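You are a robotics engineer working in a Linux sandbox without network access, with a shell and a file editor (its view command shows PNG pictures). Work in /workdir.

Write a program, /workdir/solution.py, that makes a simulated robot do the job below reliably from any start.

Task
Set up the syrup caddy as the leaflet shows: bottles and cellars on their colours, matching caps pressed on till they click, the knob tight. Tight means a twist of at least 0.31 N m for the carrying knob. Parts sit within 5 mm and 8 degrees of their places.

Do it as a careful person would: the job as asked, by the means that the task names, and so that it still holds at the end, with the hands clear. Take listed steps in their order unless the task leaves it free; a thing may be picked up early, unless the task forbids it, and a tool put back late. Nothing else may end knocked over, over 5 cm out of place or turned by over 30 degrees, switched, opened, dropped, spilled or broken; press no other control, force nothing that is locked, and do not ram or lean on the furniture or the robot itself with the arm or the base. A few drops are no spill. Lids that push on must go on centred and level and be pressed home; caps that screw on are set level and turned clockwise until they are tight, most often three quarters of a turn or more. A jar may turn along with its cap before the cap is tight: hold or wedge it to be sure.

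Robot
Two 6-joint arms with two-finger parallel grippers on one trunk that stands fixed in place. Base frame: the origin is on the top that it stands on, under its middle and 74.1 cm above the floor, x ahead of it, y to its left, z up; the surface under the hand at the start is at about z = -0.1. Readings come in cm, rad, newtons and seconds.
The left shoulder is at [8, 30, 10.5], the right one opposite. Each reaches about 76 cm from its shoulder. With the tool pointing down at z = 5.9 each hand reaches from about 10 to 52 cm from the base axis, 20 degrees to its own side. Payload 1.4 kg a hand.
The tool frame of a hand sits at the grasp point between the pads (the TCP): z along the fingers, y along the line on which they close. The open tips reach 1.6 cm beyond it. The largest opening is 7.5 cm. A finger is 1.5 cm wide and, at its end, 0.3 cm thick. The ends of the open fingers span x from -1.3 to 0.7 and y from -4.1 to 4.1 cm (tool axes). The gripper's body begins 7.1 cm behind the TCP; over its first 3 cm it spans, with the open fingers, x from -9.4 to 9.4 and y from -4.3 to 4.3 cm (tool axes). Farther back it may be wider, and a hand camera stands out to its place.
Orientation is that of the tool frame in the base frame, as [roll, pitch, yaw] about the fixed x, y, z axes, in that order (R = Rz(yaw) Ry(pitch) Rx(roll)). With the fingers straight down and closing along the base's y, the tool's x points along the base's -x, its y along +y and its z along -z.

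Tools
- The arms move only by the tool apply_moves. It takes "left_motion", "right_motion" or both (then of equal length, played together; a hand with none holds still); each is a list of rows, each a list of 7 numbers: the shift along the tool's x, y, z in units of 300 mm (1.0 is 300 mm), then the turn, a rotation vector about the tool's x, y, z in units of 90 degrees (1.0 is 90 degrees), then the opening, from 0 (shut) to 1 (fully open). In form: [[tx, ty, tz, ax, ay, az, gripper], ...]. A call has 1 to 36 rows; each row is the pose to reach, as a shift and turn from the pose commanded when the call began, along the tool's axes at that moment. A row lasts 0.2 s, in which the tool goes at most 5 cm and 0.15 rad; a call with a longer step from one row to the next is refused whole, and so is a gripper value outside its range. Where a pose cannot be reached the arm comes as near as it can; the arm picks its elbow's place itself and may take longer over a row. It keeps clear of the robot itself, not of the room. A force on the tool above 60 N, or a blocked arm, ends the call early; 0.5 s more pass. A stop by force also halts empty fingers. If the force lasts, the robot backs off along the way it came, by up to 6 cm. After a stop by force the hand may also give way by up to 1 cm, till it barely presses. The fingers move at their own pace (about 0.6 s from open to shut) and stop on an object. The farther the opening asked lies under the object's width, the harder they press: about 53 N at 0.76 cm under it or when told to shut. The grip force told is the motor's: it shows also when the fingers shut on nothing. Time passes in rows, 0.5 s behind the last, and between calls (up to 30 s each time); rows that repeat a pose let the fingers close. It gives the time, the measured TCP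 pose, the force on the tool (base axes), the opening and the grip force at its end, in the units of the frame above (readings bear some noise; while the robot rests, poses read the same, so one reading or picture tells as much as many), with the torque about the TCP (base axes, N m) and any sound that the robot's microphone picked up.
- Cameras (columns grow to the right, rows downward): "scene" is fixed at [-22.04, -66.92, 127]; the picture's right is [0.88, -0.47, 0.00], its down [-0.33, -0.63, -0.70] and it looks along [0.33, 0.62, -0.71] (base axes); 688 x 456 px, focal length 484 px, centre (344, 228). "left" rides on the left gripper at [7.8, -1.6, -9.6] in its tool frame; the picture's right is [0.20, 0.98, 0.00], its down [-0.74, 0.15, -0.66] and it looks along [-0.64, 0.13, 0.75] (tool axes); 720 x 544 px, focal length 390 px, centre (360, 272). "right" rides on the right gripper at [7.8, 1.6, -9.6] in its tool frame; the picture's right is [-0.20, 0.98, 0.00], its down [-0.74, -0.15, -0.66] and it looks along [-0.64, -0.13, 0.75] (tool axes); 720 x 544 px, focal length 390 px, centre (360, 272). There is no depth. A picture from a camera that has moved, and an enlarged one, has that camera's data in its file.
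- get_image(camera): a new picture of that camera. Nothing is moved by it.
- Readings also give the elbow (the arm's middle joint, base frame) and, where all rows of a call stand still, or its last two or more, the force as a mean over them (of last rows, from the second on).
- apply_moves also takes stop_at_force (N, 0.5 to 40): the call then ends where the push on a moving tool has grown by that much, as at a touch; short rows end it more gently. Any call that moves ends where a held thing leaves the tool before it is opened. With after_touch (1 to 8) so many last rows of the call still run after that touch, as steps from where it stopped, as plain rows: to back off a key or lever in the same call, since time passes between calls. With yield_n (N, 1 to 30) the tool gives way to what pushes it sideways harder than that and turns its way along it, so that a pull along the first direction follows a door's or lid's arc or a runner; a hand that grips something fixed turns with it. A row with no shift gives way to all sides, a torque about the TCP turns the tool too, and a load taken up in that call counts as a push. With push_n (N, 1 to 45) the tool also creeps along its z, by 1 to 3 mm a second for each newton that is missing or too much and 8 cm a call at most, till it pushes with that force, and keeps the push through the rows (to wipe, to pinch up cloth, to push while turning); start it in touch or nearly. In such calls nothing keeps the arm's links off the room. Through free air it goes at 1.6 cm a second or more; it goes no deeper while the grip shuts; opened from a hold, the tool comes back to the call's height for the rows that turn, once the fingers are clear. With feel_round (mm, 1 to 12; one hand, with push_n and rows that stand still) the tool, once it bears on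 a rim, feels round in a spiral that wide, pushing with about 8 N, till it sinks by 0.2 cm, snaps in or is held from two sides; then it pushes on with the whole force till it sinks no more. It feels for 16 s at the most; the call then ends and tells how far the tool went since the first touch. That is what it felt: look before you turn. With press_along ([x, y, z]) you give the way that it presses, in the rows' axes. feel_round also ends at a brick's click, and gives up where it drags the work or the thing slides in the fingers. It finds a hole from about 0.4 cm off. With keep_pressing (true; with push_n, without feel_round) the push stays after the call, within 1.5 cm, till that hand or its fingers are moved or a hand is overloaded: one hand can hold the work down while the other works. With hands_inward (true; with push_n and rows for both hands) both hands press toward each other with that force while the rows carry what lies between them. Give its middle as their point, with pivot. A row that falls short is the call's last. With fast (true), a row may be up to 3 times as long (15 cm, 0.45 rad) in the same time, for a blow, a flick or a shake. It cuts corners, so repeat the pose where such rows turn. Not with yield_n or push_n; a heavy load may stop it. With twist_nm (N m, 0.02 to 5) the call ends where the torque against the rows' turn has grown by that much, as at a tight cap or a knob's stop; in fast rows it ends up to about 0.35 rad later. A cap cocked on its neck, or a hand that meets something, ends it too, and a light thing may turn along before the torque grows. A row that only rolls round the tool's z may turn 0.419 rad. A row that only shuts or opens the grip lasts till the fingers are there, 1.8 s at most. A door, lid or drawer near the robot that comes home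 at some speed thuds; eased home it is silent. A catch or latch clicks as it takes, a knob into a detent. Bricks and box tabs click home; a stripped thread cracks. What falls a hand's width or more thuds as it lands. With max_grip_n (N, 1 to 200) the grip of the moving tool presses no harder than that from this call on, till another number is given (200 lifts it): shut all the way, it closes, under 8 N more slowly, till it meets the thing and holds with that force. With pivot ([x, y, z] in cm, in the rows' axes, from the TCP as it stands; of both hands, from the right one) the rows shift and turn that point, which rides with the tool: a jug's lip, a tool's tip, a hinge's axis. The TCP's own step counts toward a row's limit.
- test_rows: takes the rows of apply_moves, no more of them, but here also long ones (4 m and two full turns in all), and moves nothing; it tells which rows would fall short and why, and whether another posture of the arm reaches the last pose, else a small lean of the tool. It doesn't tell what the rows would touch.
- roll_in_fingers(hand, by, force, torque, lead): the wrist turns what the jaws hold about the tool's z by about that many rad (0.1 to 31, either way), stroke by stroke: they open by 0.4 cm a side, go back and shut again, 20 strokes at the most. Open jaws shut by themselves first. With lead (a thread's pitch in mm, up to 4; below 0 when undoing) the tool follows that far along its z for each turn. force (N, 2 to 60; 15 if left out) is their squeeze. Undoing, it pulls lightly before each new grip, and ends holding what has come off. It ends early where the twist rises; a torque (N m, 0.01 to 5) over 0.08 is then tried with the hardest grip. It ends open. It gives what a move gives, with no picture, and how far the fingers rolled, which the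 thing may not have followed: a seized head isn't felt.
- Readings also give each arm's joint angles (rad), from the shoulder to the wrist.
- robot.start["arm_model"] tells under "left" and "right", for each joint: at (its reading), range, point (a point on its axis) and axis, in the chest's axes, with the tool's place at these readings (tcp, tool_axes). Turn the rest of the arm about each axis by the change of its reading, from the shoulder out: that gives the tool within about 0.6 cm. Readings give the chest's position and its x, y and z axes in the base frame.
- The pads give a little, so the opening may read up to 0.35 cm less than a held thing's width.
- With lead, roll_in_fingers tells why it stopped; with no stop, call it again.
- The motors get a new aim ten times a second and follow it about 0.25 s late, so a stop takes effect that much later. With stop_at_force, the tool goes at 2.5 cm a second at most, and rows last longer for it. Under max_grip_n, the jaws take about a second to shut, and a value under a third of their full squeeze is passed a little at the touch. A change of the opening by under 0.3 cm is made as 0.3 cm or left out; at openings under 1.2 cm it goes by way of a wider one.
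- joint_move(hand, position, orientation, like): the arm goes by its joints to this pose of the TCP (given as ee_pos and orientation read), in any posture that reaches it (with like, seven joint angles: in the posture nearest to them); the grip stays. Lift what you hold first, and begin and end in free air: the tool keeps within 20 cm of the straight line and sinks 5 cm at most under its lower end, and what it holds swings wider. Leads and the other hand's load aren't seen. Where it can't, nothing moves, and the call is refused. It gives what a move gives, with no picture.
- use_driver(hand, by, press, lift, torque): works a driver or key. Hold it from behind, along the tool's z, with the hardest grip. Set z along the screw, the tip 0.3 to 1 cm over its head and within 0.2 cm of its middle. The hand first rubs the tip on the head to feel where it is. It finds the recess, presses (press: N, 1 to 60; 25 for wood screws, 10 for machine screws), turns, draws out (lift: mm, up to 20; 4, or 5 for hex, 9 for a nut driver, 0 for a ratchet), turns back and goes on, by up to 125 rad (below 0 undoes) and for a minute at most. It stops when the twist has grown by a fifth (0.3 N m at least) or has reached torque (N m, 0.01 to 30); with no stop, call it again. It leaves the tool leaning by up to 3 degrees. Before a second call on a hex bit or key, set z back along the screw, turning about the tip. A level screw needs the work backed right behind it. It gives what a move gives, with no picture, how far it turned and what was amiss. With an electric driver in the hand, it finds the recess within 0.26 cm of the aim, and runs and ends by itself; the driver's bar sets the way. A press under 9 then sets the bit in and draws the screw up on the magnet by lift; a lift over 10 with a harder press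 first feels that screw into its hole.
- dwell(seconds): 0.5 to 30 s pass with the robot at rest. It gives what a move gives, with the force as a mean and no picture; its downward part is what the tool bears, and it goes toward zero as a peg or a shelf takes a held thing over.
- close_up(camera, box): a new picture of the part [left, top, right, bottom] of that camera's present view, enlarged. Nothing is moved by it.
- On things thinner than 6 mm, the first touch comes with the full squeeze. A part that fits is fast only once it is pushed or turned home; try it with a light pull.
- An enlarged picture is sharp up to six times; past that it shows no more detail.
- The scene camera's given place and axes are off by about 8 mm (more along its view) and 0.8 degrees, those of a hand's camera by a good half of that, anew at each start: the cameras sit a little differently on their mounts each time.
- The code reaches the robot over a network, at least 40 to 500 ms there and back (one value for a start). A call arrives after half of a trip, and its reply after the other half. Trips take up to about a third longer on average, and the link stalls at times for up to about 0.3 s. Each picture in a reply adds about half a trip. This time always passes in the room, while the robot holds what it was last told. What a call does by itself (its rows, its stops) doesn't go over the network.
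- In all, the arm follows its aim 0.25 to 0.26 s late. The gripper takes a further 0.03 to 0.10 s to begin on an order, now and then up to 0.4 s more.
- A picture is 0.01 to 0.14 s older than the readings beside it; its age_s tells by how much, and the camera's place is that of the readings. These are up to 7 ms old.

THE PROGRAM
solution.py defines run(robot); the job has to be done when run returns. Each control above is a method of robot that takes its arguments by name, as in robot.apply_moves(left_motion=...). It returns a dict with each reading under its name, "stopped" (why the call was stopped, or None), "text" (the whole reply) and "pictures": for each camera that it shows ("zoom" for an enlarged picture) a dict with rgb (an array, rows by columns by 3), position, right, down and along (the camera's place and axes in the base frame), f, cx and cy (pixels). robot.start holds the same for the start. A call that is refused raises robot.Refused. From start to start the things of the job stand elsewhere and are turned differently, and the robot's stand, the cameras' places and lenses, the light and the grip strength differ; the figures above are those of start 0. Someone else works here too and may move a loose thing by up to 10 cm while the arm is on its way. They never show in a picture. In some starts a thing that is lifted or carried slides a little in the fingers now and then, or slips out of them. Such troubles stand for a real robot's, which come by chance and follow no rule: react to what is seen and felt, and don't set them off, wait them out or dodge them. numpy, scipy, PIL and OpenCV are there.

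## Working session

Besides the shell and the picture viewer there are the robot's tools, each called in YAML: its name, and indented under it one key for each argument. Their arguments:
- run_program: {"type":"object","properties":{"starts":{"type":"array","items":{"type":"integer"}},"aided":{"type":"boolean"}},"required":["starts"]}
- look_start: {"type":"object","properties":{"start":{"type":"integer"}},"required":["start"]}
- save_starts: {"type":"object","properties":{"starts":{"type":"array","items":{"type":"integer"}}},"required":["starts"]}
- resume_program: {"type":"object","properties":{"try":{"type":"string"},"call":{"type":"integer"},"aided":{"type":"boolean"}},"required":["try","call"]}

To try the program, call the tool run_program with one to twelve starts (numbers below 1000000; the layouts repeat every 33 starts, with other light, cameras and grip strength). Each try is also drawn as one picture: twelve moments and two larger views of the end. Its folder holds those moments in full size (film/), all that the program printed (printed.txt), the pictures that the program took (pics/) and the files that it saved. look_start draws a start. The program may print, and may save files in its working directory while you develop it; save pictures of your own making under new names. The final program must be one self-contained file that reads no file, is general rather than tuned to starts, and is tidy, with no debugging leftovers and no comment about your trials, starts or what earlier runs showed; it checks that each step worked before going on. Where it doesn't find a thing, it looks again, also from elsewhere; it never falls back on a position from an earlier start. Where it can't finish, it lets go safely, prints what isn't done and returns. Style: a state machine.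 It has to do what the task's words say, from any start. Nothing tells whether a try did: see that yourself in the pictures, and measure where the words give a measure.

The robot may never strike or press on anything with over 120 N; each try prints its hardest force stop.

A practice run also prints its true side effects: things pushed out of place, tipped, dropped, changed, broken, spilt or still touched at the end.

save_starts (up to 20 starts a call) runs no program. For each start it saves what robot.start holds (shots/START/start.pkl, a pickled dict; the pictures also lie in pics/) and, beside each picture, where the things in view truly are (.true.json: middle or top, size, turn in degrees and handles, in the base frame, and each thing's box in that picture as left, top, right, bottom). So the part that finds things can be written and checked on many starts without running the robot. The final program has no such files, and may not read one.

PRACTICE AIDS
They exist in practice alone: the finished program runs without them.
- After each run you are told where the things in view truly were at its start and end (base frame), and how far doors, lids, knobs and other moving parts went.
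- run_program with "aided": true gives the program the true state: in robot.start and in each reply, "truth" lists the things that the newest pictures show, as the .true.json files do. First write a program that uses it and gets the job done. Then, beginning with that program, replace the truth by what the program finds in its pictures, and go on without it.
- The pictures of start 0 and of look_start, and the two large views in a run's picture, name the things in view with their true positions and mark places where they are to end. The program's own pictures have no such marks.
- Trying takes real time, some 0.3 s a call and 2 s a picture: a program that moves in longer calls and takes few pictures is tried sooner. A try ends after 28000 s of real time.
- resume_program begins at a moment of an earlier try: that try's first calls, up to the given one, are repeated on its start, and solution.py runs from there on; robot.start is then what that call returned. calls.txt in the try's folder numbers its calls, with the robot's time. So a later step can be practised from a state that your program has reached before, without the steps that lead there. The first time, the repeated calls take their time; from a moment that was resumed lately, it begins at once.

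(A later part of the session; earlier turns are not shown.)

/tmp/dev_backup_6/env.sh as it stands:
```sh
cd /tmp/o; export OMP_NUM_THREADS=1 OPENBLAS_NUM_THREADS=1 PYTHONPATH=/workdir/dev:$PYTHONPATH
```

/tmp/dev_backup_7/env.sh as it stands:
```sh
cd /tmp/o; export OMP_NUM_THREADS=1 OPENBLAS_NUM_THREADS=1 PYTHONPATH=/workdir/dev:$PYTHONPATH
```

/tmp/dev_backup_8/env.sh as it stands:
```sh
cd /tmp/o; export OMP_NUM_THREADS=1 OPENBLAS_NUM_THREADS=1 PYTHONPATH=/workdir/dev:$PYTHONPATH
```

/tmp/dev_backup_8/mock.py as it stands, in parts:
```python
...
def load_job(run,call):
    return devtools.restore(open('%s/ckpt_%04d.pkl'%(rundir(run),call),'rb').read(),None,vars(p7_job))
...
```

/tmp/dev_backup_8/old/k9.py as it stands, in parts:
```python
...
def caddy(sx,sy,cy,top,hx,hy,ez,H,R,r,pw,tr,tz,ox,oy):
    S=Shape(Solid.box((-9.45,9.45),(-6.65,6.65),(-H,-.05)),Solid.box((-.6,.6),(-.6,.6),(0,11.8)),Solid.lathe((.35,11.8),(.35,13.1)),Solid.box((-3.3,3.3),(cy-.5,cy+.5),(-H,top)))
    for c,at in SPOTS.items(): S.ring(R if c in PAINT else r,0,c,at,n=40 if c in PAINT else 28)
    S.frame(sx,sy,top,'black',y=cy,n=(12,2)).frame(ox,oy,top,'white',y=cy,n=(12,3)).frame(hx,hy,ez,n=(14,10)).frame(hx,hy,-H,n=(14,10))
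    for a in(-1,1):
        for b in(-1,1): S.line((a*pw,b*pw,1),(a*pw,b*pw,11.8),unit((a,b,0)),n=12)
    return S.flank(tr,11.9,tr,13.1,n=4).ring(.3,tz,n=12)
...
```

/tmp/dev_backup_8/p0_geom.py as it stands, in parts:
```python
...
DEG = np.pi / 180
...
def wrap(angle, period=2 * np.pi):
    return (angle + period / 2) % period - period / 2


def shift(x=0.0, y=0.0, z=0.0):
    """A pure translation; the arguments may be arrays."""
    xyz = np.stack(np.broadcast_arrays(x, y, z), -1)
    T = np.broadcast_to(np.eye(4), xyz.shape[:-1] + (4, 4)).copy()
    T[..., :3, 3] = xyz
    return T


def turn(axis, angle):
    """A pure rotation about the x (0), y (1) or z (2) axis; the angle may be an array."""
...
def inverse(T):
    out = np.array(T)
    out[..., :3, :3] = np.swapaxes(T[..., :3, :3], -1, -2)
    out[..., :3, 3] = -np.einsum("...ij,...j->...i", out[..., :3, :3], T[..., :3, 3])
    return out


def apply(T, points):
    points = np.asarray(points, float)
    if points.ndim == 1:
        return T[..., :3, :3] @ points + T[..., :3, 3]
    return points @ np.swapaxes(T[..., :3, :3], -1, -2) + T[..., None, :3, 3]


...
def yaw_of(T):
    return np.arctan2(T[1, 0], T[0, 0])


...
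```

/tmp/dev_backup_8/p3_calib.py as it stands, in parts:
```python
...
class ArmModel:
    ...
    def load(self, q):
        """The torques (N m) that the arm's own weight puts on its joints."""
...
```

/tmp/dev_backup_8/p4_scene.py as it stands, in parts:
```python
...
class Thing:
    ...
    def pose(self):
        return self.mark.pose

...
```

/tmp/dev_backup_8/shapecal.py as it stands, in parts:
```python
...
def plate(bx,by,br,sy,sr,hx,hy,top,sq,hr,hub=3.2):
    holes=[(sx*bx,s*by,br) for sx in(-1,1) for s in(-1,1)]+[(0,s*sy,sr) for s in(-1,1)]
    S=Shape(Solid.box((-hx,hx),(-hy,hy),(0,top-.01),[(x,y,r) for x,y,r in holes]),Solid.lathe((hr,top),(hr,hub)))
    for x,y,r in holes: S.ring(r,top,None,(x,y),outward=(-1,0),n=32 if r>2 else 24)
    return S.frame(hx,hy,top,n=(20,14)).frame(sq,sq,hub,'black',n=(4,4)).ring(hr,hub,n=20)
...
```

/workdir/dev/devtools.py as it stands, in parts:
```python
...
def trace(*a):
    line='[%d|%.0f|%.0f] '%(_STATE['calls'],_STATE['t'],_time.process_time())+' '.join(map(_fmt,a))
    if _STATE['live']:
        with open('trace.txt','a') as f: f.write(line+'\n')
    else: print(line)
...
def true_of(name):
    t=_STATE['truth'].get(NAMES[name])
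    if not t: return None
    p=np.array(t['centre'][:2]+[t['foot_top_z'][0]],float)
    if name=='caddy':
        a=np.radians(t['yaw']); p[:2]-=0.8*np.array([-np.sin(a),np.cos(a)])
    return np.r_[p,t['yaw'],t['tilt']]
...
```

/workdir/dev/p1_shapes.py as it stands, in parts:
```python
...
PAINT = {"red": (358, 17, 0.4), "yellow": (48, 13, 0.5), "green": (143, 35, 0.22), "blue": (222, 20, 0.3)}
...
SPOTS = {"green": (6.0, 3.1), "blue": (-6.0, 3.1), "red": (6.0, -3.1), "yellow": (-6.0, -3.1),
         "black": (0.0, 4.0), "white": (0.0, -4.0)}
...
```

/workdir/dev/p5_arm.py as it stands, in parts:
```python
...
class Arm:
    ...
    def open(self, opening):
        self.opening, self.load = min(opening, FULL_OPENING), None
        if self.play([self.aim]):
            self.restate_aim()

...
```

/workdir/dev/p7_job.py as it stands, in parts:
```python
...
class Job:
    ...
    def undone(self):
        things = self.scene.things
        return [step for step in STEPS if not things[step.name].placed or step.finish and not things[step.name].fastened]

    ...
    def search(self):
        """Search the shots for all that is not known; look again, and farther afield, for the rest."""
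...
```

```bash
cd /workdir/dev; . ./env.sh; cat > stat1.py <<'EOF'
from mock import *
builtins.trace=lambda *a:None
E=collections.defaultdict(list)
for R in (37,41,46,47):
  for d in sorted(glob.glob('/workdir/runs/%03d_start*'%R)):
    n=d.split('start')[-1]; last=sorted(glob.glob(d+'/ckpt_*'))[-1]; job,_=load_job('%s:%s'%(R,n),int(last[-8:-4]))
    if len(job.undone())>1 or n=='100': continue
    c=true_of('caddy'); C=shift(c[0],c[1],c[2]+1.2)@turn(2,c[3]*DEG); S=job.scene; out=[]
    E['knob'].append(apply(inverse(C),true_of('knob')[:3])[:2]); E['plate'].append(apply(inverse(C),true_of('guide plate')[:3])[:2])
    for k,at in SPOTS.items():
        nm=k+(' bottle' if k in PAINT else ' cellar'); e=apply(inverse(C),true_of(nm)[:3])[:2]-at; E[k].append(e)
        m=(inverse(S.caddy.pose)@S.things[nm].pose@shift(z=6))[:2,3]-at; E['est '+k].append(m); out.append('%.2f/%.2f'%(np.hypot(*e),np.hypot(*m)))
    print(n,'plate true %.0f est %.1f'%(wrap(true_of('guide plate')[3]-c[3],180),yaw_of(inverse(S.caddy.pose)@S.plate.pose)/DEG),*out)
for k,v in E.items(): print(k,np.mean(v,0),np.std(v,0))
EOF
python stat1.py; python - <<'EOF'
import json,glob
f=sorted(glob.glob('/workdir/shots/0/pics/*scene.true.json'))[0]
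for t in json.load(open(f)) if isinstance(json.load(open(f)),list) else json.load(open(f)).get('things'):
    if 'size' not in t or 'caddy base' in t['name']: print(t)
EOF
```

```text
102 plate true 0 est -0.3 0.20/0.19 0.15/0.05 0.16/0.10 0.28/0.15 0.10/0.15 0.17/0.09
103 plate true -1 est -0.7 0.20/0.16 0.23/0.33 0.08/0.07 0.16/0.02 0.12/0.02 0.13/0.13
105 plate true 0 est -0.3 0.22/0.30 0.08/0.12 0.27/0.13 0.19/0.08 0.16/0.14 0.23/0.22
106 plate true 0 est -0.5 0.20/0.14 0.31/0.18 0.12/0.14 0.12/0.17 0.15/0.07 0.21/0.26
108 plate true -1 est -0.8 0.32/0.34 0.21/0.20 0.21/0.11 0.09/0.07 0.17/0.17 0.32/0.20
111 plate true -2 est -1.5 0.20/0.19 0.41/0.27 0.38/0.31 0.30/0.24 0.25/0.28 0.22/0.25
113 plate true 0 est 0.1 0.15/0.20 0.28/0.20 0.09/0.16 0.02/0.12 0.12/0.05 0.25/0.23
116 plate true -1 est -0.4 0.19/0.23 0.20/0.19 0.19/0.17 0.11/0.16 0.07/0.06 0.07/0.14
117 plate true 0 est 0.2 0.27/0.20 0.14/0.15 0.20/0.27 0.29/0.22 0.21/0.12 0.23/0.25
118 plate true -1 est -0.7 0.19/0.11 0.29/0.29 0.30/0.23 0.23/0.21 0.13/0.19 0.21/0.20
132 plate true -1 est -0.4 0.30/0.33 0.33/0.31 0.08/0.08 0.34/0.25 0.16/0.11 0.23/0.20
133 plate true 0 est -0.3 0.15/0.19 0.17/0.69 0.21/0.37 0.18/0.49 0.15/0.17 0.20/0.21
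134 plate true 0 est -0.4 0.23/0.15 0.13/0.18 0.16/0.08 0.19/0.17 0.15/0.14 0.13/0.14
137 plate true -2 est -1.3 0.43/0.31 0.34/0.29 0.37/0.25 0.33/0.35 0.29/0.21 0.07/0.16
140 plate true 0 est -1.4 0.24/0.06 0.22/0.21 0.05/0.02 0.24/0.14 0.31/0.27 0.30/0.27
142 plate true 0 est 0.4 0.32/0.20 0.14/0.11 0.13/0.32 0.21/0.01 0.19/0.19 0.21/0.04
143 plate true -1 est -0.3 0.21/0.13 0.11/0.08 0.07/0.10 0.03/0.01 0.11/0.11 0.18/0.17
145 plate true -1 est -0.4 0.34/0.23 0.13/0.10 0.24/0.16 0.19/0.19 0.24/0.19 0.10/0.14
147 plate true -2 est -2.0 0.51/0.32 0.25/0.11 0.43/0.37 0.22/0.24 0.30/0.20 0.28/0.34
148 plate true -1 est -1.0 0.21/0.15 0.15/0.25 0.18/0.21 0.31/0.28 0.18/0.24 0.14/0.12
151 plate true 0 est -0.6 0.20/0.15 0.09/0.15 0.10/0.13 0.03/0.10 0.15/0.17 0.11/0.19
169 plate true 0 est 0.2 0.11/0.11 0.09/0.15 0.21/0.21 0.09/0.06 0.11/0.16 0.21/0.18
170 plate true -2 est -2.1 0.47/0.48 0.34/0.25 0.40/0.39 0.42/0.41 0.30/0.24 0.09/0.20
171 plate true 0 est -0.2 0.06/0.06 0.11/0.10 0.30/0.18 0.19/0.18 0.17/0.19 0.20/0.18
172 plate true 0 est -0.1 0.17/0.17 0.12/0.14 0.03/0.26 0.08/0.01 0.22/0.23 0.13/0.02
174 plate true 0 est 0.5 0.28/0.32 0.17/0.25 0.16/0.37 0.24/0.35 0.19/0.20 0.12/0.11
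175 plate true 0 est -0.6 0.32/0.47 0.16/0.18 0.14/0.13 0.02/0.12 0.16/0.21 0.26/0.30
177 plate true -1 est -0.2 0.32/0.25 0.20/0.22 0.22/0.17 0.10/0.16 0.14/0.09 0.10/0.07
179 plate true -2 est -1.5 0.23/0.14 0.28/0.26 0.20/0.31 0.20/0.07 0.22/0.17 0.14/1.32
182 plate true -1 est -2.1 0.28/0.31 0.24/0.30 0.14/0.11 0.13/0.30 0.26/0.20 0.17/0.39
183 plate true 0 est 0.1 0.26/0.16 0.20/0.19 0.23/0.25 0.15/0.17 0.10/0.11 0.10/0.13
184 plate true -1 est -1.1 0.39/0.40 0.02/0.18 0.16/0.22 0.26/0.05 0.19/0.14 0.21/0.23
168 plate true 0 est -0.0 0.18/0.27 0.25/0.15 0.24/0.13 0.23/0.12 0.20/0.06 0.20/0.26
knob [ 0.   -0.03] [0.04 0.04]
plate [ 0.01 -0.03] [0.04 0.05]
green [-0.03 -0.16] [0.12 0.18]
est green [-0.04 -0.14] [0.12 0.16]
blue [0.13 0.03] [0.12 0.13]
est blue [0.08 0.04] [0.15 0.15]
red [-0.06 -0.02] [0.14 0.16]
est red [-0.03 -0.03] [0.12 0.18]
yellow [0.04 0.09] [0.09 0.16]
est yellow [-0.01  0.06] [0.12 0.16]
black [ 0.06 -0.05] [0.12 0.12]
est black [ 0.04 -0.02] [0.11 0.12]
white [-0.05 -0.04] [0.11 0.14]
est white [-0.1  0. ] [0.19 0.22]
{'name': 'syrup caddy base', 'centre': [25.6, 1.6, 7.2], 'size': [19.0, 15.2, 14.5], 'yaw': 27.0, 'tilt': 0, 'foot_top_z': [-0.1, 14.4], 'box': [354, 303, 426, 369]}
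```

```bash
cd /workdir/dev; . ./env.sh; cat > stat2.py <<'EOF'
from mock import *
import re
builtins.trace=lambda *a:None
for R in (37,41,46):
  for d in sorted(glob.glob('/workdir/runs/%03d_start*'%R)):
    n=d.split('start')[-1]; out=[]; txt=open(d+'/trace.txt').read()
    for tag in ('pick black cellar','pick long spacer','screw knob','tighten knob','pick green bottle','pick green cap','report'):
        m=re.search(r'\[(\d+)\|[^\]]*\] ===== '+tag,txt)
        if not m: continue
        job,_=load_job('%s:%s'%(R,n),int(m[1])); S=job.scene
        out.append('%2.0f/%4.1f'%(wrap(true_of('guide plate')[3]-true_of('caddy')[3],180),yaw_of(inverse(S.caddy.pose)@S.plate.pose)/DEG))
    print(n,*out,sep=' | ')
EOF
python stat2.py
```

```text
100 |  0/ 0.0 |  1/ 0.2 |  1/ 0.2 |  0/ 0.2 |  0/-0.1 |  0/-0.1 |  0/-0.0
102 |  0/-0.0 |  0/-0.2 |  0/ 0.1 |  0/ 0.1 |  0/-0.5 |  0/-0.7 |  0/-0.3
103 |  0/-0.2 | -1/-0.2 | -1/-0.2 | -1/-0.2 | -1/-0.4 | -1/-0.3 | -1/-0.7
105 | -1/-0.6 | -1/-0.7 | -1/-0.6 | -1/-0.6 |  0/-0.5 |  0/-0.7 |  0/-0.3
106 |  0/-0.2 |  0/-0.1 |  0/-0.1 |  0/-0.1 |  0/-0.4 |  0/-0.3 |  0/-0.5
108 |  0/ 0.0 | -1/-0.7 | -1/-0.5 | -1/-0.5 | -1/-1.0 | -1/-0.8 | -1/-0.8
111 | -1/-1.1 | -2/-1.5 | -2/-1.2 | -2/-1.2 | -2/-1.6 | -2/-1.6 | -2/-1.5
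113 |  0/ 0.0 |  0/ 0.0 |  0/ 0.1 |  0/ 0.1 |  0/-0.2 |  0/-0.7 |  0/ 0.1
114 | -7/172.3
116 |  0/ 0.0 |  0/-0.3 |  0/-0.2 | -1/-0.2 | -1/-0.4 | -1/-0.6 | -1/-0.4
117 |  0/ 0.4 |  1/ 0.6 |  1/ 0.7 |  1/ 0.7 |  0/ 0.4 |  0/ 0.7 |  0/ 0.2
118 |  0/-0.2 |  0/-0.3 |  0/-0.3 |  0/-0.3 | -1/-0.4 | -1/-0.5 | -1/-0.7
132 | -1/-0.5 | -1/-0.5 | -1/-0.4 | -1/-0.4 | -1/-0.7 | -1/-0.8 | -1/-0.4
133 |  0/-0.0 |  0/-0.1 |  0/ 0.0 | -1/ 0.0 | -1/-0.3 | -1/ 0.8 |  0/-0.3
134 |  0/ 0.1 |  0/-0.1 |  0/ 0.0 |  0/ 0.0 |  0/-0.4 |  0/-0.5 |  0/-0.4
137 | -1/-0.5 | -1/-1.1 | -1/-1.0 | -2/-1.0 | -2/-1.3 | -2/-1.3 | -2/-1.3
140 |  0/-0.3 |  0/-0.2 |  0/-0.1 |  0/-0.1 |  0/-0.3 |  0/-0.2 |  0/-1.4
142 |  0/ 0.0 |  0/-0.1 |  0/ 0.0 |  0/-0.3 |  0/-0.3 |  0/-0.4 |  0/ 0.4
143 |  0/-0.1 |  0/-0.3 |  0/-0.2 | -1/-0.2 | -1/-0.6 | -1/-0.7 | -1/-0.3
145 | -1/-0.4 | -1/-0.4 | -1/-0.3 | -1/-0.3 | -1/-0.6 | -1/-0.9 | -1/-0.4
147 | -1/-1.6 | -1/-1.8 | -1/-1.5 | -2/-1.5 | -2/-2.0 | -2/-3.2 | -2/-2.0
148 | -1/-1.0 | -1/-1.1 | -1/-1.1 | -1/-1.1 | -1/-1.0 | -1/-1.1 | -1/-1.0
150 |  0/ 0.0 |  3/ 2.8 |  3/ 2.9
151 |  0/-0.2 |  0/-0.1 |  0/ 0.1 |  0/ 0.1 |  0/-0.2 |  0/-0.2 |  0/-0.6
168 | -4/-4.0
169 |  0/ 0.4 |  0/ 0.3 |  0/ 0.2 |  1/ 0.2 |  0/ 0.2 |  0/ 0.3 |  0/ 0.2
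170 |  0/-0.0 | -2/-1.6 | -2/-1.5 | -2/-1.5 | -2/-1.8 | -2/-0.9 | -2/-2.1
171 |  0/-0.2 |  0/-0.0 |  1/ 0.0 |  0/ 0.0 |  0/-0.2 |  0/ 1.8 |  0/-0.2
172 |  0/-0.0 |  0/ 0.2 |  0/ 0.1 |  0/ 0.1 |  0/-0.1 |  0/ 1.9 |  0/-0.1
174 |  1/ 0.6 |  1/ 0.6 |  1/ 0.8 |  0/ 0.8 |  0/ 0.3 |  0/ 0.4 |  0/ 0.5
175 |  0/-0.1 |  0/-0.1 |  0/ 0.0 |  0/ 0.0 |  0/-0.2 |  0/-0.2 |  0/-0.6
177 |  0/-0.1 |  0/-0.1 |  0/ 0.0 |  0/ 0.0 | -1/-0.4 | -1/-0.2 | -1/-0.2
179 | -1/-0.9 | -2/-2.0 | -2/-1.9 | -2/-1.9 | -2/-1.9 | -2/-1.8 | -2/-1.5
182 |  0/-0.3 | -1/-0.9 | -1/-0.9 | -1/-0.9 | -1/-1.1 | -1/-1.3 | -1/-2.1
183 |  0/ 0.2 |  0/ 0.3 |  0/ 0.5 |  0/ 0.5 |  0/-0.0 |  0/ 0.0 |  0/ 0.1
184 |  0/-0.7 |  0/-0.5 |  0/-0.5 | -1/-0.5 | -1/-0.8 | -1/-0.9 | -1/-1.1
```

```bash
cd /workdir/dev; ls -la; wc -l p*.py; cat env.sh; cat build.py; cat ed.py
```

```text
total 276
drwxr-xr-x 3 agent agent  4096 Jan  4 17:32 .
drwxr-xr-x 8 agent agent  4096 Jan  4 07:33 ..
-rw-r--r-- 1 agent agent  1558 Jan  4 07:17 build.py
-rw-r--r-- 1 agent agent   321 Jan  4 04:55 common.py
-rw-r--r-- 1 agent agent  4719 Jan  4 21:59 devtools.py
-rw-r--r-- 1 agent agent   387 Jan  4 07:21 ed.py
-rw-r--r-- 1 agent agent    95 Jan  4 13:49 env.sh
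-rw-r--r-- 1 agent agent   803 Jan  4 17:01 judge.py
-rw-r--r-- 1 agent agent  3240 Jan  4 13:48 mock.py
-rw-r--r-- 1 agent agent   705 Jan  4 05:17 mont.py
drwxr-xr-x 2 agent agent  4096 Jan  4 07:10 old
-rw-r--r-- 1 agent agent  7166 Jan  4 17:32 p0_geom.py
-rw-r--r-- 1 agent agent 15337 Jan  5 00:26 p1_shapes.py
-rw-r--r-- 1 agent agent  9592 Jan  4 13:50 p2_vision.py
-rw-r--r-- 1 agent agent  9540 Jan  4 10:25 p3_calib.py
-rw-r--r-- 1 agent agent 22329 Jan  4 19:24 p4_scene.py
-rw-r--r-- 1 agent agent  6890 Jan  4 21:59 p5_arm.py
-rw-r--r-- 1 agent agent 28915 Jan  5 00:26 p6_plan.py
-rw-r--r-- 1 agent agent 27240 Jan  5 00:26 p7_job.py
-rw-r--r-- 1 agent agent   465 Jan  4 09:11 rt.py
-rw-r--r-- 1 agent agent  4802 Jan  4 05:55 shapecal.py
-rw-r--r-- 1 agent agent   375 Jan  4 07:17 show.py
-rw-r--r-- 1 agent agent  1121 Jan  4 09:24 summ.py
-rw-r--r-- 1 agent agent   502 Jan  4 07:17 t1.py
-rw-r--r-- 1 agent agent   803 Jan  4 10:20 t10.py
-rw-r--r-- 1 agent agent   642 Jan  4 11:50 t11.py
-rw-r--r-- 1 agent agent  1802 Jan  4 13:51 t2.py
-rw-r--r-- 1 agent agent  1723 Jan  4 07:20 t3.py
-rw-r--r-- 1 agent agent  2042 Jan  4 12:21 t4.py
-rw-r--r-- 1 agent agent  1090 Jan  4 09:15 t5.py
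-rw-r--r-- 1 agent agent   620 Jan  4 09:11 t6.py
-rw-r--r-- 1 agent agent   587 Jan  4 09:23 t7.py
-rw-r--r-- 1 agent agent   377 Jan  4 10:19 t8.py
-rw-r--r-- 1 agent agent   728 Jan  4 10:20 t9.py
-rwxr-xr-x 1 agent agent   373 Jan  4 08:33 tr.sh
-rw-r--r-- 1 agent agent  1246 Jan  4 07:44 x1.py
-rw-r--r-- 1 agent agent  1465 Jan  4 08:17 x2.py
-rw-r--r-- 1 agent agent  1449 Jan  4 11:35 x3.py
-rw-r--r-- 1 agent agent  1061 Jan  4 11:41 x4.py
-rw-r--r-- 1 agent agent  1001 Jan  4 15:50 x_topple.py
   185 p0_geom.py
   292 p1_shapes.py
   176 p2_vision.py
   191 p3_calib.py
   386 p4_scene.py
   140 p5_arm.py
   463 p6_plan.py
   528 p7_job.py
  2361 total
cd /tmp/o; export OMP_NUM_THREADS=1 OPENBLAS_NUM_THREADS=1 PYTHONPATH=/workdir/dev:$PYTHONPATH
"""build.py [final | dev [resume RUN CALL] [extra.py]]"""
import sys,glob,re,base64,zlib,os
os.chdir(os.path.dirname(os.path.abspath(__file__)))
args=sys.argv[1:]; final=args[:1]==['final']
out=[]
for f in sorted(glob.glob('p[0-9]_*.py')):
    lines=[l for l in open(f).read().split('\n') if not re.match(r'from p\d_\w+ import',l)]
    if final: lines=[l for l in lines if not l.rstrip().endswith('# DEV')]
    out.append('\n'.join(lines).strip('\n'))
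src='\n\n\n'.join(out)+'\n'
if not final:
    src+='\n'+open('devtools.py').read()+'\nCKPT=None\n'
    if 'resume' in args:
        k=args.index('resume'); a,_,b=args[k+1].partition(':'); run=glob.glob('../runs/%03d_start%s'%(int(a),b or '*'))[0]
        src+='CKPT=%r\n'%base64.b64encode(zlib.compress(open('%s/ckpt_%04d.pkl'%(run,int(args[k+2])),'rb').read()))
        print('try',os.path.basename(run),'call',args[k+2])
    src+='''
STOP=%r
def experiment(job,label): job.work(getattr(job,label))
def run(robot):
    robot=Counting(robot)
    if CKPT: job,label=restore(zlib.decompress(base64.b64decode(CKPT)),robot,globals())
    else:
        pickle.dump({k:v for k,v in robot.start.items()},open('start.pkl','wb')); job,label=Job(robot),'begin'
    try: experiment(job,label)
    except Exception:
        import traceback; trace(traceback.format_exc()); raise
'''%next((a[5:] for a in args if a.startswith('stop=')),'-')
    for a in args:
        if a.endswith('.py'): src+=open(a).read()
compile(src,'solution.py','exec')
open('../solution.py','w').write(src); print(len(src.split('\n')),'lines')
import os
def sub(p,*pairs):
    p=os.path.join('/workdir/dev',p); s=open(p).read()
    for a,b in zip(pairs[::2],pairs[1::2]):
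        assert s.count(a)==1,(s.count(a),a)
        s=s.replace(a,b)
    open(p,'w').write(s)
def between(p,a,b,new):
    p=os.path.join('/workdir/dev',p); s=open(p).read(); i=s.index(a); j=s.index(b,i) if b else len(s)
    open(p,'w').write(s[:i]+new+s[j:])
```

```bash
cd /workdir/dev; cat p7_job.py | sed -n 1,420p
```

```text
from p6_plan import *  # DEV


# ----------------------------------------------------------------- the job

class Job:
    """A state machine: each state is a method that returns the next state."""

    GRIP, HARDEST = 30.0, 200.0     # limits of the grip, N
    PATIENCE = 9                    # setbacks that one part may cause
    TABLE = np.array([(x, y, 4.5) for x in np.arange(10, 60, 3) for y in np.arange(-60, 57, 3)])

    def __init__(self, robot):
        self.robot, self.scene = robot, Scene(robot.start)
        self.arms = [Arm(robot, hand, self.scene.calibration.models[hand]) for hand in HANDS]
        self.planner = Planner(self.scene, self.arms, robot.start)
        self.calibrated = []                    # the arms whose errors are known
        self.shots = []                         # shots of the table that have yet to be searched
        self.step, self.grasp = None, None
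        self.spot = None                        # where the part in hand can be set down
        self.target = None                      # the tool's pose with that part seated
        self.idle_twists = [0.08]               # what the twist reads while the knob turns freely
        self.setbacks = collections.Counter()

    def work(self, state):
        while state:
            checkpoint(self, state.__name__)  # DEV
            if STOP in (state.__name__, self.step and self.step.name): return  # DEV
            try:
                state = state()
            except (Trouble, self.robot.Refused) as trouble:
                print("%s: %s" % (state.__name__, trouble))
                trace("TROUBLE", state.__name__, trouble, self.step and true_of(self.step.name))  # DEV
                self.setbacks[self.step] += 1
                if self.grasp and (self.setbacks[self.step] > 1 or not isinstance(trouble, Moved)):
                    self.planner.failed[self.step.name].append(self.grasp)
                state = self.recover if self.setbacks[self.step] < self.PATIENCE + 3 else self.report

    @property
    def thing(self):
        return self.scene.things[self.step.name]

    @property
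    def arm(self):
        return self.grasp.arm

    def seat(self, step):
        return self.scene.things[step.mate].pose @ step.seat

    def sits(self, step, higher=0.0):
        """Whether a part is on its seat, or at most so much higher."""
        offset = inverse(self.seat(step)) @ self.scene.things[step.name].pose
        miss = offset[:3, 3] - UP * np.clip(offset[2, 3], 0, higher)
        return np.linalg.norm(miss) < 0.45 and lean_of(offset) < 7 * DEG

    def undone(self):
        things = self.scene.things
        return [step for step in STEPS if not things[step.name].placed or step.finish and not things[step.name].fastened]

    def take_turn(self, arm):
        """Give the room to this arm."""
        for other in self.arms:
            if other is not arm or arm.astray:
                self.planner.park(other)
        return arm

    # ----- finding things

    def begin(self):
        """Raise the hands over all that stands on the table, and draw them back."""
        for arm in self.arms:
            raised = shift(*arm.chain.foot) @ turn(2, arm.aim[0]) @ shift(25, 0, 23) @ hand_turn(0, 25 * DEG)
            posture = arm.chain.solve(raised)
            arm.move([posture, posture * (0, 1, 1, 1, 1, 1)], 4.0)
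            arm.restate_aim()
            self.planner.park(arm)
        return self.calibrate

    def scan(self, arm, centre, width, shots):
        """One more shot of the table round a point, of the part that the shots have shown least."""
        weights = np.exp(-0.5 * (((self.TABLE[:, :2] - centre) / width) ** 2).sum(1))
        for shot in shots:
            weights *= 1 - 0.6 * self.planner.sight(arm, shot.camera()[None], self.TABLE, 27)[0]
        wanted = weights > 0.02 * weights.max()
        return self.planner.look(self.take_turn(arm), self.TABLE[wanted], weights[wanted], 27, shots[-3:])

    def view(self, arm, thing, distance, earlier):
        """A shot of a thing (of the sign, a shot of its face), from another side than the earlier shots."""
        points = apply(thing.pose, np.vstack(thing.shape.edges)[::3, :3])
        normal = thing.pose[:3, 1] if thing.name == "sign" else UP
        return self.planner.look(self.take_turn(arm), points, np.ones(len(points)), distance, earlier, normal)

    def calibrate(self):
        """An arm finds the caddy's base and views it from several sides, which shows the arm's errors."""
        caddy, arm = self.scene.caddy, self.arms[len(self.calibrated)]
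        shots, sighted = [], 0
        while sighted < 5:
            if len(shots) > 14:
                raise Trouble("the caddy's base was not found")
            if caddy.mark and (sighted == len(shots) or len(shots) % 2):
                shots.append(self.view(arm, caddy, 26, shots))
            else:
                shots.append(self.scan(arm, caddy.pose[:2, 3] if caddy.mark else (30, 0), (8, 11), shots))
            sighted += self.scene.sight_caddy(shots[-1])
        tray = []
        for _ in range(5):
            tray.append(self.scan(arm, caddy.pose[:2, 3] + (7, 25 * np.sign(arm.chain.foot[1])), (10, 8), tray))
        self.shots += shots + tray
        self.calibrated.append(arm)
        return self.survey if self.calibrated == self.arms else self.calibrate

    def scout(self, centre):
        """The arm that is best placed to look at a point: a near one, with an empty hand."""
        return min(self.arms, key=lambda arm: np.linalg.norm(arm.chain.foot[:2] - centre) + 45 * bool(arm.load))

    def look_round(self, centre, width):
        for _ in range(3):
            self.shots.append(self.scan(self.scout(centre), centre, width, self.shots))
            self.scene.observe(self.shots[-1])

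    def haunt(self, thing, afield):
        """Where to look for a thing: where it was last, or else where the others of its tray have stood."""
        if thing.last_seen is not None and not afield:
            return tuple(thing.last_seen[:2, 3])
        company = [other.pose[:2, 3] for other in self.scene.resting() if other.rim == thing.rim]
        return tuple(np.mean(self.planner.footprints.get(thing.rim) or company or [self.scene.caddy.pose[:2, 3]], 0))

    def search_seats(self):
        """A part that got lost on its way may have fallen onto its seat, or be caught above it."""
        for step in STEPS:
            thing, mate = self.scene.things[step.name], self.scene.things[step.mate]
            if thing in self.scene.missing() and thing.last_seen is not None and mate.placed:
                self.scene.find_over(thing, self.seat(step), step.mouth, self.shots)
                thing.placed = bool(thing.mark) and self.sits(step, (step.mouth - 0.1) * bool(step.finish))
                thing.fastened = thing.fastened and (not thing.mark or self.sits(step))

    def search(self):
        """Search the shots for all that is not known; look again, and farther afield, for the rest."""
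        scene = self.scene
        for shot in self.shots:
            if not shot.sightings:
                scene.observe(shot)
        for radius, width in ((0, 6), (14, 9), (20, 13), (30, 20), (30, None)):
            if self.shots and scene.adrift:
                scene.find_assembly(self.shots)
            if self.shots:
                scene.search_table(scene.missing(), self.shots)
            if self.shots and not scene.adrift:
                self.search_seats()
            for thing in scene.missing():
                if thing.last_seen is not None or radius >= 20:
                    scene.find_toppled(thing, self.shots, self.haunt(thing, False), radius)
            centres = {self.haunt(thing, radius == 20) for thing in scene.missing()}
            centres |= {tuple(scene.caddy.pose[:2, 3])} if scene.adrift else set()
            if not centres or width is None:
                break
            for centre in centres:
                self.look_round(centre, width)
        self.shots = []
        for thing in scene.things.values():  # DEV
            if thing.last_seen is not None or not self.step: trace("  at", thing.name, thing.mark and np.r_[thing.pose[:3, 3], yaw_of(thing.pose) / DEG], true_of(thing.name))  # DEV
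        self.planner.fence()
        if scene.adrift:
            raise Trouble("the caddy was not found again")

    def survey(self):
        self.search()
        if self.step and self.step not in self.undone():
            return self.check
        return self.carrying() if self.grasp and self.arm.load else self.next_step

    # ----- moving a part to its seat

    def next_step(self):
        """Keep to the leaflet's order; among parts of one kind, take the one that has caused the least trouble."""
        kinds = itertools.groupby(self.undone(), key=lambda step: step.name.split()[-1])
        self.step, self.grasp = next((min(steps, key=self.setbacks.__getitem__) for _, steps in kinds), None), None
        return self.pick if self.step else self.finish

    def holds(self):
        return -0.4 < self.arm.width() - self.grasp.width < 0.2 and self.arm.width() > 0.12

    def aim_at_part(self):
        """Look at the part to be taken and, in the first tries, at all round it; gives its pose."""
        shot = self.arm.shoot()
        fits = self.scene.observe(shot, [self.thing] if self.setbacks[self.step] > 2 else None)
        trace("hover", self.thing in fits and (fits[self.thing].seen, float(fits[self.thing].quality)), small_vector(shot.slip))  # DEV
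        if not self.scene.review(fits, self.thing):
            raise Moved("things are not where they were")
        return shot.correction() @ self.thing.pose

    def pick(self):
        """Look at the part from above, take it and lift it."""
        thing = self.thing
        if not thing.mark:
            raise Trouble("the %s was not found" % thing.name)
        grasp = self.grasp = self.planner.plan(self.step, thing)
        trace("grasp", grasp.note, grasp.relay is not None and grasp.relay[:2, 3])  # DEV
        arm = self.take_turn(grasp.arm)
        arm.opening = grasp.width + SLACK
        T = thing.pose @ grasp.taking
        heights = np.linspace(max(grasp.clear, 13 - T[2, 3]), grasp.clear, 8)
        postures = arm.model.joints_for(shift(z=heights) @ T)
        k = np.argmax(np.r_[arm.model.room(postures[:-1]) > 0.03, True])
        self.planner.travel(arm, postures[k])
        pose, height = self.aim_at_part(), heights[k]
        if height > grasp.clear + 1.5:
            arm.move(arm.line(pose @ grasp.taking, height, grasp.clear), 1.5)
            pose, height = self.aim_at_part(), grasp.clear
        T = pose @ grasp.taking
        arm.move(arm.line(T, height, 0), 1.5)
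        arm.settle(T, PAD, 0.2, 2)
        arm.news = ""
        arm.grip(grasp.width, self.GRIP)
        trace("gripped", arm.width(), grasp.width, arm.reply[arm.hand + "_grasp_force"], arm.miss(T, PAD))  # DEV
        if not self.holds():
            thing.lose(pose)
            raise Trouble("the fingers did not get the %s" % thing.name)
        if thing.placed:
            self.target = shift(z=self.seat(self.step)[2, 3] - thing.pose[2, 3]) @ T
            return self.fastening()
        thing.mark, thing.held = None, True
        arm.load, arm.load_pose = thing, inverse(arm.tool()) @ pose
        self.spot = pose if grasp.relay is None else grasp.relay @ grasp.setting @ inverse(grasp.taking)
        stop = self.planner.rise(arm, 11, 2.0)
        if stop:
            raise Trouble(stop)
        return self.carrying()

    def carrying(self):
        return self.line_up if self.grasp.relay is None else self.set_down

    def aim_at_seat(self):
        """Look at the part in the fingers and at its seat; gives the tool's pose with the part seated."""
        arm, thing = self.arm, self.thing
        shot = arm.shoot()
        fit = self.scene.find_load(shot, thing, arm.load_pose)
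        if not self.holds() or fit and fit.quality < 0.25:
            raise Trouble("the %s does not sit in the fingers as it should" % thing.name)
        if fit:
            arm.load_pose = arm.model.eye() @ fit.pose
        in_view = inverse(arm.model.eye()) @ arm.load_pose
        if not self.scene.review(self.scene.follow(shot, [(thing.shape, in_view, 0.1)])):
            raise Moved("the caddy is not where it was")
        arm.load_pose = arm.model.eye() @ in_view
        return shot.correction() @ self.seated_tool()

    def seated_tool(self):
        """The tool's pose with the part seated. If the arm can no longer take it, the part has to be taken anew."""
        arm, grasp = self.arm, self.grasp
        T = self.seat(self.step) @ grasp.setting @ inverse(grasp.taking) @ inverse(arm.load_pose)
        if arm.model.room(arm.line(T, self.step.mouth + HOVER, grasp.slide)).min() < -0.015:
            grasp.relay = self.spot
            raise Trouble("the %s cannot reach its seat as it is held" % self.step.name)
        return T

    def line_up(self):
        """Carry the part over its seat and bring it in line by sight."""
        arm, hover = self.arm, shift(z=self.step.mouth + HOVER)
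        self.take_turn(arm)
        self.planner.travel(arm, arm.model.joints_for(hover @ self.seated_tool()))
        self.target = self.aim_at_seat()
        arm.settle(hover @ self.target, arm.load_pose[:3, 3], 0.1, 2)
        self.target = self.aim_at_seat()
        return self.insert

    def dab(self, seated, point):
        """Dab the part down lightly, along a spiral if need be, till this point of it has passed the gate.

        Gives the shift on the level at which it did, and by how much the joints trail their aim there."""
        arm, step = self.arm, self.step
        for k in range(8 + 6 * min(self.setbacks[step], 3)):
            aside = shift(*0.8 * step.play * np.sqrt(k) * np.array([np.cos(2.4 * k), np.sin(2.4 * k)]))
            T = aside @ seated
            arm.settle(shift(z=step.gate + 0.35) @ T, point, step.play / 2, 3)
            before = arm.miss(seated, point)  # DEV
            lag = arm.lag()
            arm.move(arm.line(T, step.gate + 0.35, step.gate - 0.6) + lag, 0.25)
            trace("peck", k, aside[:2, 3], before - UP * step.gate, arm.miss(seated, point) - UP * step.gate, arm.force())  # DEV
            if arm.miss(T, point)[2] < step.gate - 0.3:
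                return aside, lag
        raise Trouble("the %s does not go in" % step.name)

    def corner_first(self):
        """Put one corner of the sign into the slot, slide it to the slot's end and stand the sign upright there."""
        arm, step = self.arm, self.step

        def leaning(side, lean, inward):
            corner = self.target @ arm.load_pose @ shift(x=side * self.thing.shape.high[0])
            return corner @ shift(x=-side * inward) @ turn(1, side * lean) @ inverse(corner) @ self.target

        def ease(side):
            q = arm.line(leaning(side, SIGN_LEAN, 0.0), step.gate + 1, step.gate - 0.6)
            return min(self.planner.clearance(arm, q, self.grasp.width).min(), 20 * arm.model.room(q).min())

        side = max((-1, 1), key=ease)
        trace("corner", side, ease(1), ease(-1))  # DEV
        aside, lag = self.dab(leaning(side, SIGN_LEAN, 0.5), apply(arm.load_pose, (side * self.thing.shape.high[0], 0, 0)))
        poses = leaning(side, SIGN_LEAN * np.array([1, 0.5, 0, 0]), np.array([-0.45, -0.45, -0.45, 0]))
        arm.move(arm.model.joints_for(shift(z=step.gate - 0.6) @ aside @ poses) + lag, 0.4)
        trace("stood", arm.miss(self.target, arm.load_pose[:3, 3]) - UP * step.gate, arm.force())  # DEV
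        return aside, lag

    def insert(self):
        """Get the part through its gate and lower it, in the plate's holes towards its spot on the base."""
        arm, step, foot = self.arm, self.step, self.arm.load_pose[:3, 3]
        aside, lag = self.corner_first() if step.name == "sign" else self.dab(self.target, foot)
        to_spot = (self.scene.caddy.pose @ step.seat - self.seat(step))[:2, 3]
        trace("to spot", to_spot)  # DEV
        self.target = shift(*np.clip(0.7 * to_spot, -0.2, 0.2)) @ aside @ self.target
        arm.move(arm.line(self.target, step.gate - 0.6, self.grasp.slide) + lag, 0.8)
        trace("down", self.grasp.slide, arm.miss(self.target, foot), arm.force())  # DEV
        height = max(arm.miss(self.target, foot)[2], 0.0)
        if height > min(self.grasp.slide + 1.8, step.gate - 0.6) and not step.finish:
            raise Trouble("the %s jams on its way in" % step.name)
        self.thing.rests_at(shift(z=height * bool(step.finish)) @ self.seat(step), 0.1, 1.5, (0.1, 0.7))
        self.thing.placed, self.thing.fastened, arm.load = True, False, None
        return self.fastening()

    def fastening(self):
        return {"screw": self.screw, "press": self.press, None: self.release}[self.step.finish]

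    def arc(self, start, end, height):
        """The joint angles that turn the knob clockwise between two angles, so far over its seat."""
        axis = shift(*apply(self.target, PAD))
        turns = turn(2, -np.linspace(start, end, 9))
        return self.arm.model.joints_for(shift(z=height) @ axis @ turns @ inverse(axis) @ self.target)

    def slacken(self, height):
        """Stop twisting and pressing the knob; gives the angle that the hand has got to."""
        angle = -yaw_of(self.arm.tool() @ inverse(self.target))
        self.arm.move(self.arc(angle, angle, height), 1.0)
        return angle

    def centre_on_knob(self):
        """The caddy may creep while the knob is turned: keep the axis of the strokes on the knob."""
        shot, knob = self.arm.shoot(), self.thing
        fit = self.scene.match(shot, knob, knob.pose, spread((0.5, 0.5, 0.15), 0.7), 1.0)
        if fit and fit.quality > Scene.GOOD:
            place = apply(shot.camera() @ fit.pose @ self.grasp.taking, PAD)[:2]
            trace("centre", fit.seen, float(fit.quality), place - apply(self.target, PAD)[:2], place - apply(self.arm.tool(), PAD)[:2], (shot.camera() @ fit.pose - knob.pose)[2, 3], true_of("caddy"))  # DEV
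            self.target = shift(*place - apply(self.target, PAD)[:2]) @ self.target
            self.scene.unsettle(motion=shift(*place - knob.pose[:2, 3]))
        else: trace("centre failed", fit and (fit.seen, fit.quality))  # DEV

    def regrip(self, angle, height, look=True):
        """Let go of the knob, turn the hand back from this angle and take hold again with the hardest grip."""
        self.arm.open(self.grasp.width + SLACK)
        self.arm.move(self.arc(angle, 0, height), 4.0)
        if look:
            self.centre_on_knob()
            self.arm.move(self.arc(0, 0, height), 1.0)
        self.arm.grip(self.grasp.width, self.HARDEST)
        if not self.holds():
            self.scene.adrift = True
            raise Trouble("the fingers did not get the knob")

    def twist(self):
        """The twist on the knob, without what the joints' friction adds to it."""
        return self.arm.twist() - np.median(self.idle_twists)

    def screw(self):
        """Run the knob down its thread, stroke by stroke, and feel for the moment when it bears on the spacer."""
        arm, knob = self.arm, self.thing
        height = knob.pose[2, 3] - self.seat(self.step)[2, 3]
        arm.grip(self.grasp.width, self.HARDEST)
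        for stroke in range(48):
            angles, push = (np.linspace(0, STROKE, 2), 2.0) if height > 0.22 else (np.linspace(0, STROKE, 5), 5.0)
            for start, end in zip(angles, angles[1:]):
                arm.move(arm.pressing(self.arc(start, end, height), push), 3.5)
                trace("stroke", self.twist() < 0.17, height, arm.miss(self.target, PAD), arm.twist(), arm.force(), arm.width())  # DEV
                if self.twist() > 0.17:
                    self.regrip(self.slacken(height), height)
                    return self.tighten
                self.idle_twists.append(arm.twist())
            height = max(height - THREAD_PITCH * STROKE / (2 * np.pi), 0.0)
            knob.rests_at(shift(z=height) @ self.seat(self.step), 0.1, 1.5, (0.1, 0.7))
            self.regrip(self.slacken(height), height, look=stroke % 3 == 0)
        raise Trouble("the knob does not get tight")

    def wrench(self, height, push):
        """Turn the knob on in small steps, pressing it down so hard; gives the twist that it took."""
        arm, twists, angles = self.arm, [0.0], np.linspace(0, STROKE, 21)
        for start, end in zip(angles, angles[1:]):
            arm.move(arm.pressing(self.arc(start, end, height), push), 0.5)
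            twists.append(self.twist())
            trace("tighten", end / DEG, twists[-1], arm.miss(self.target, PAD), arm.force(), arm.lag()[3:] / DEG, arm.width())  # DEV
            stalls = len(twists) > 6 and sum(twists[-3:]) < sum(twists[-6:-3]) + 0.15
            slides = arm.miss(self.target, PAD)[2] < height - 0.6 - 0.022 * push
            if np.mean(twists[-2:]) > TIGHT + 0.18 or stalls or slides:
                break
        return np.convolve(twists, (0.5, 0.5)).max()

    def tighten(self):
        """Tighten the knob. If the caddy turns along with it, press the caddy harder onto the table."""
        height, best = self.thing.pose[2, 3] - self.seat(self.step)[2, 3], 0.0
        for push in (13, 25, 37, 3):
            best = max(best, self.wrench(height, push))
            angle = self.slacken(height)
            if best > TIGHT + 0.15:
                break
            self.regrip(angle, height)
            if best < 0.12:
                return self.screw
        self.scene.adrift = True
        if best < TIGHT + 0.07:
            raise Trouble("the knob took only %.2f N m" % best)
        print("The knob is tight: %.2f N m." % best)
        self.thing.fastened = True
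        return self.release

    def bear_down(self, T):
        """Press straight down at this pose, harder and harder; True once the cap has clicked."""
        arm, posture = self.arm, self.arm.model.joints_for(T)
        for force in (12, 20, 27, 34, 42, 49):
            stop = arm.play(arm.rows(arm.pressing([posture], force), 0.5))
            trace("press", force, arm.miss(T, PAD), small_vector(arm.tool() @ inverse(T))[3:] / DEG, arm.force(), arm.width())  # DEV
            if arm.clicked():
                break
            if stop:
```

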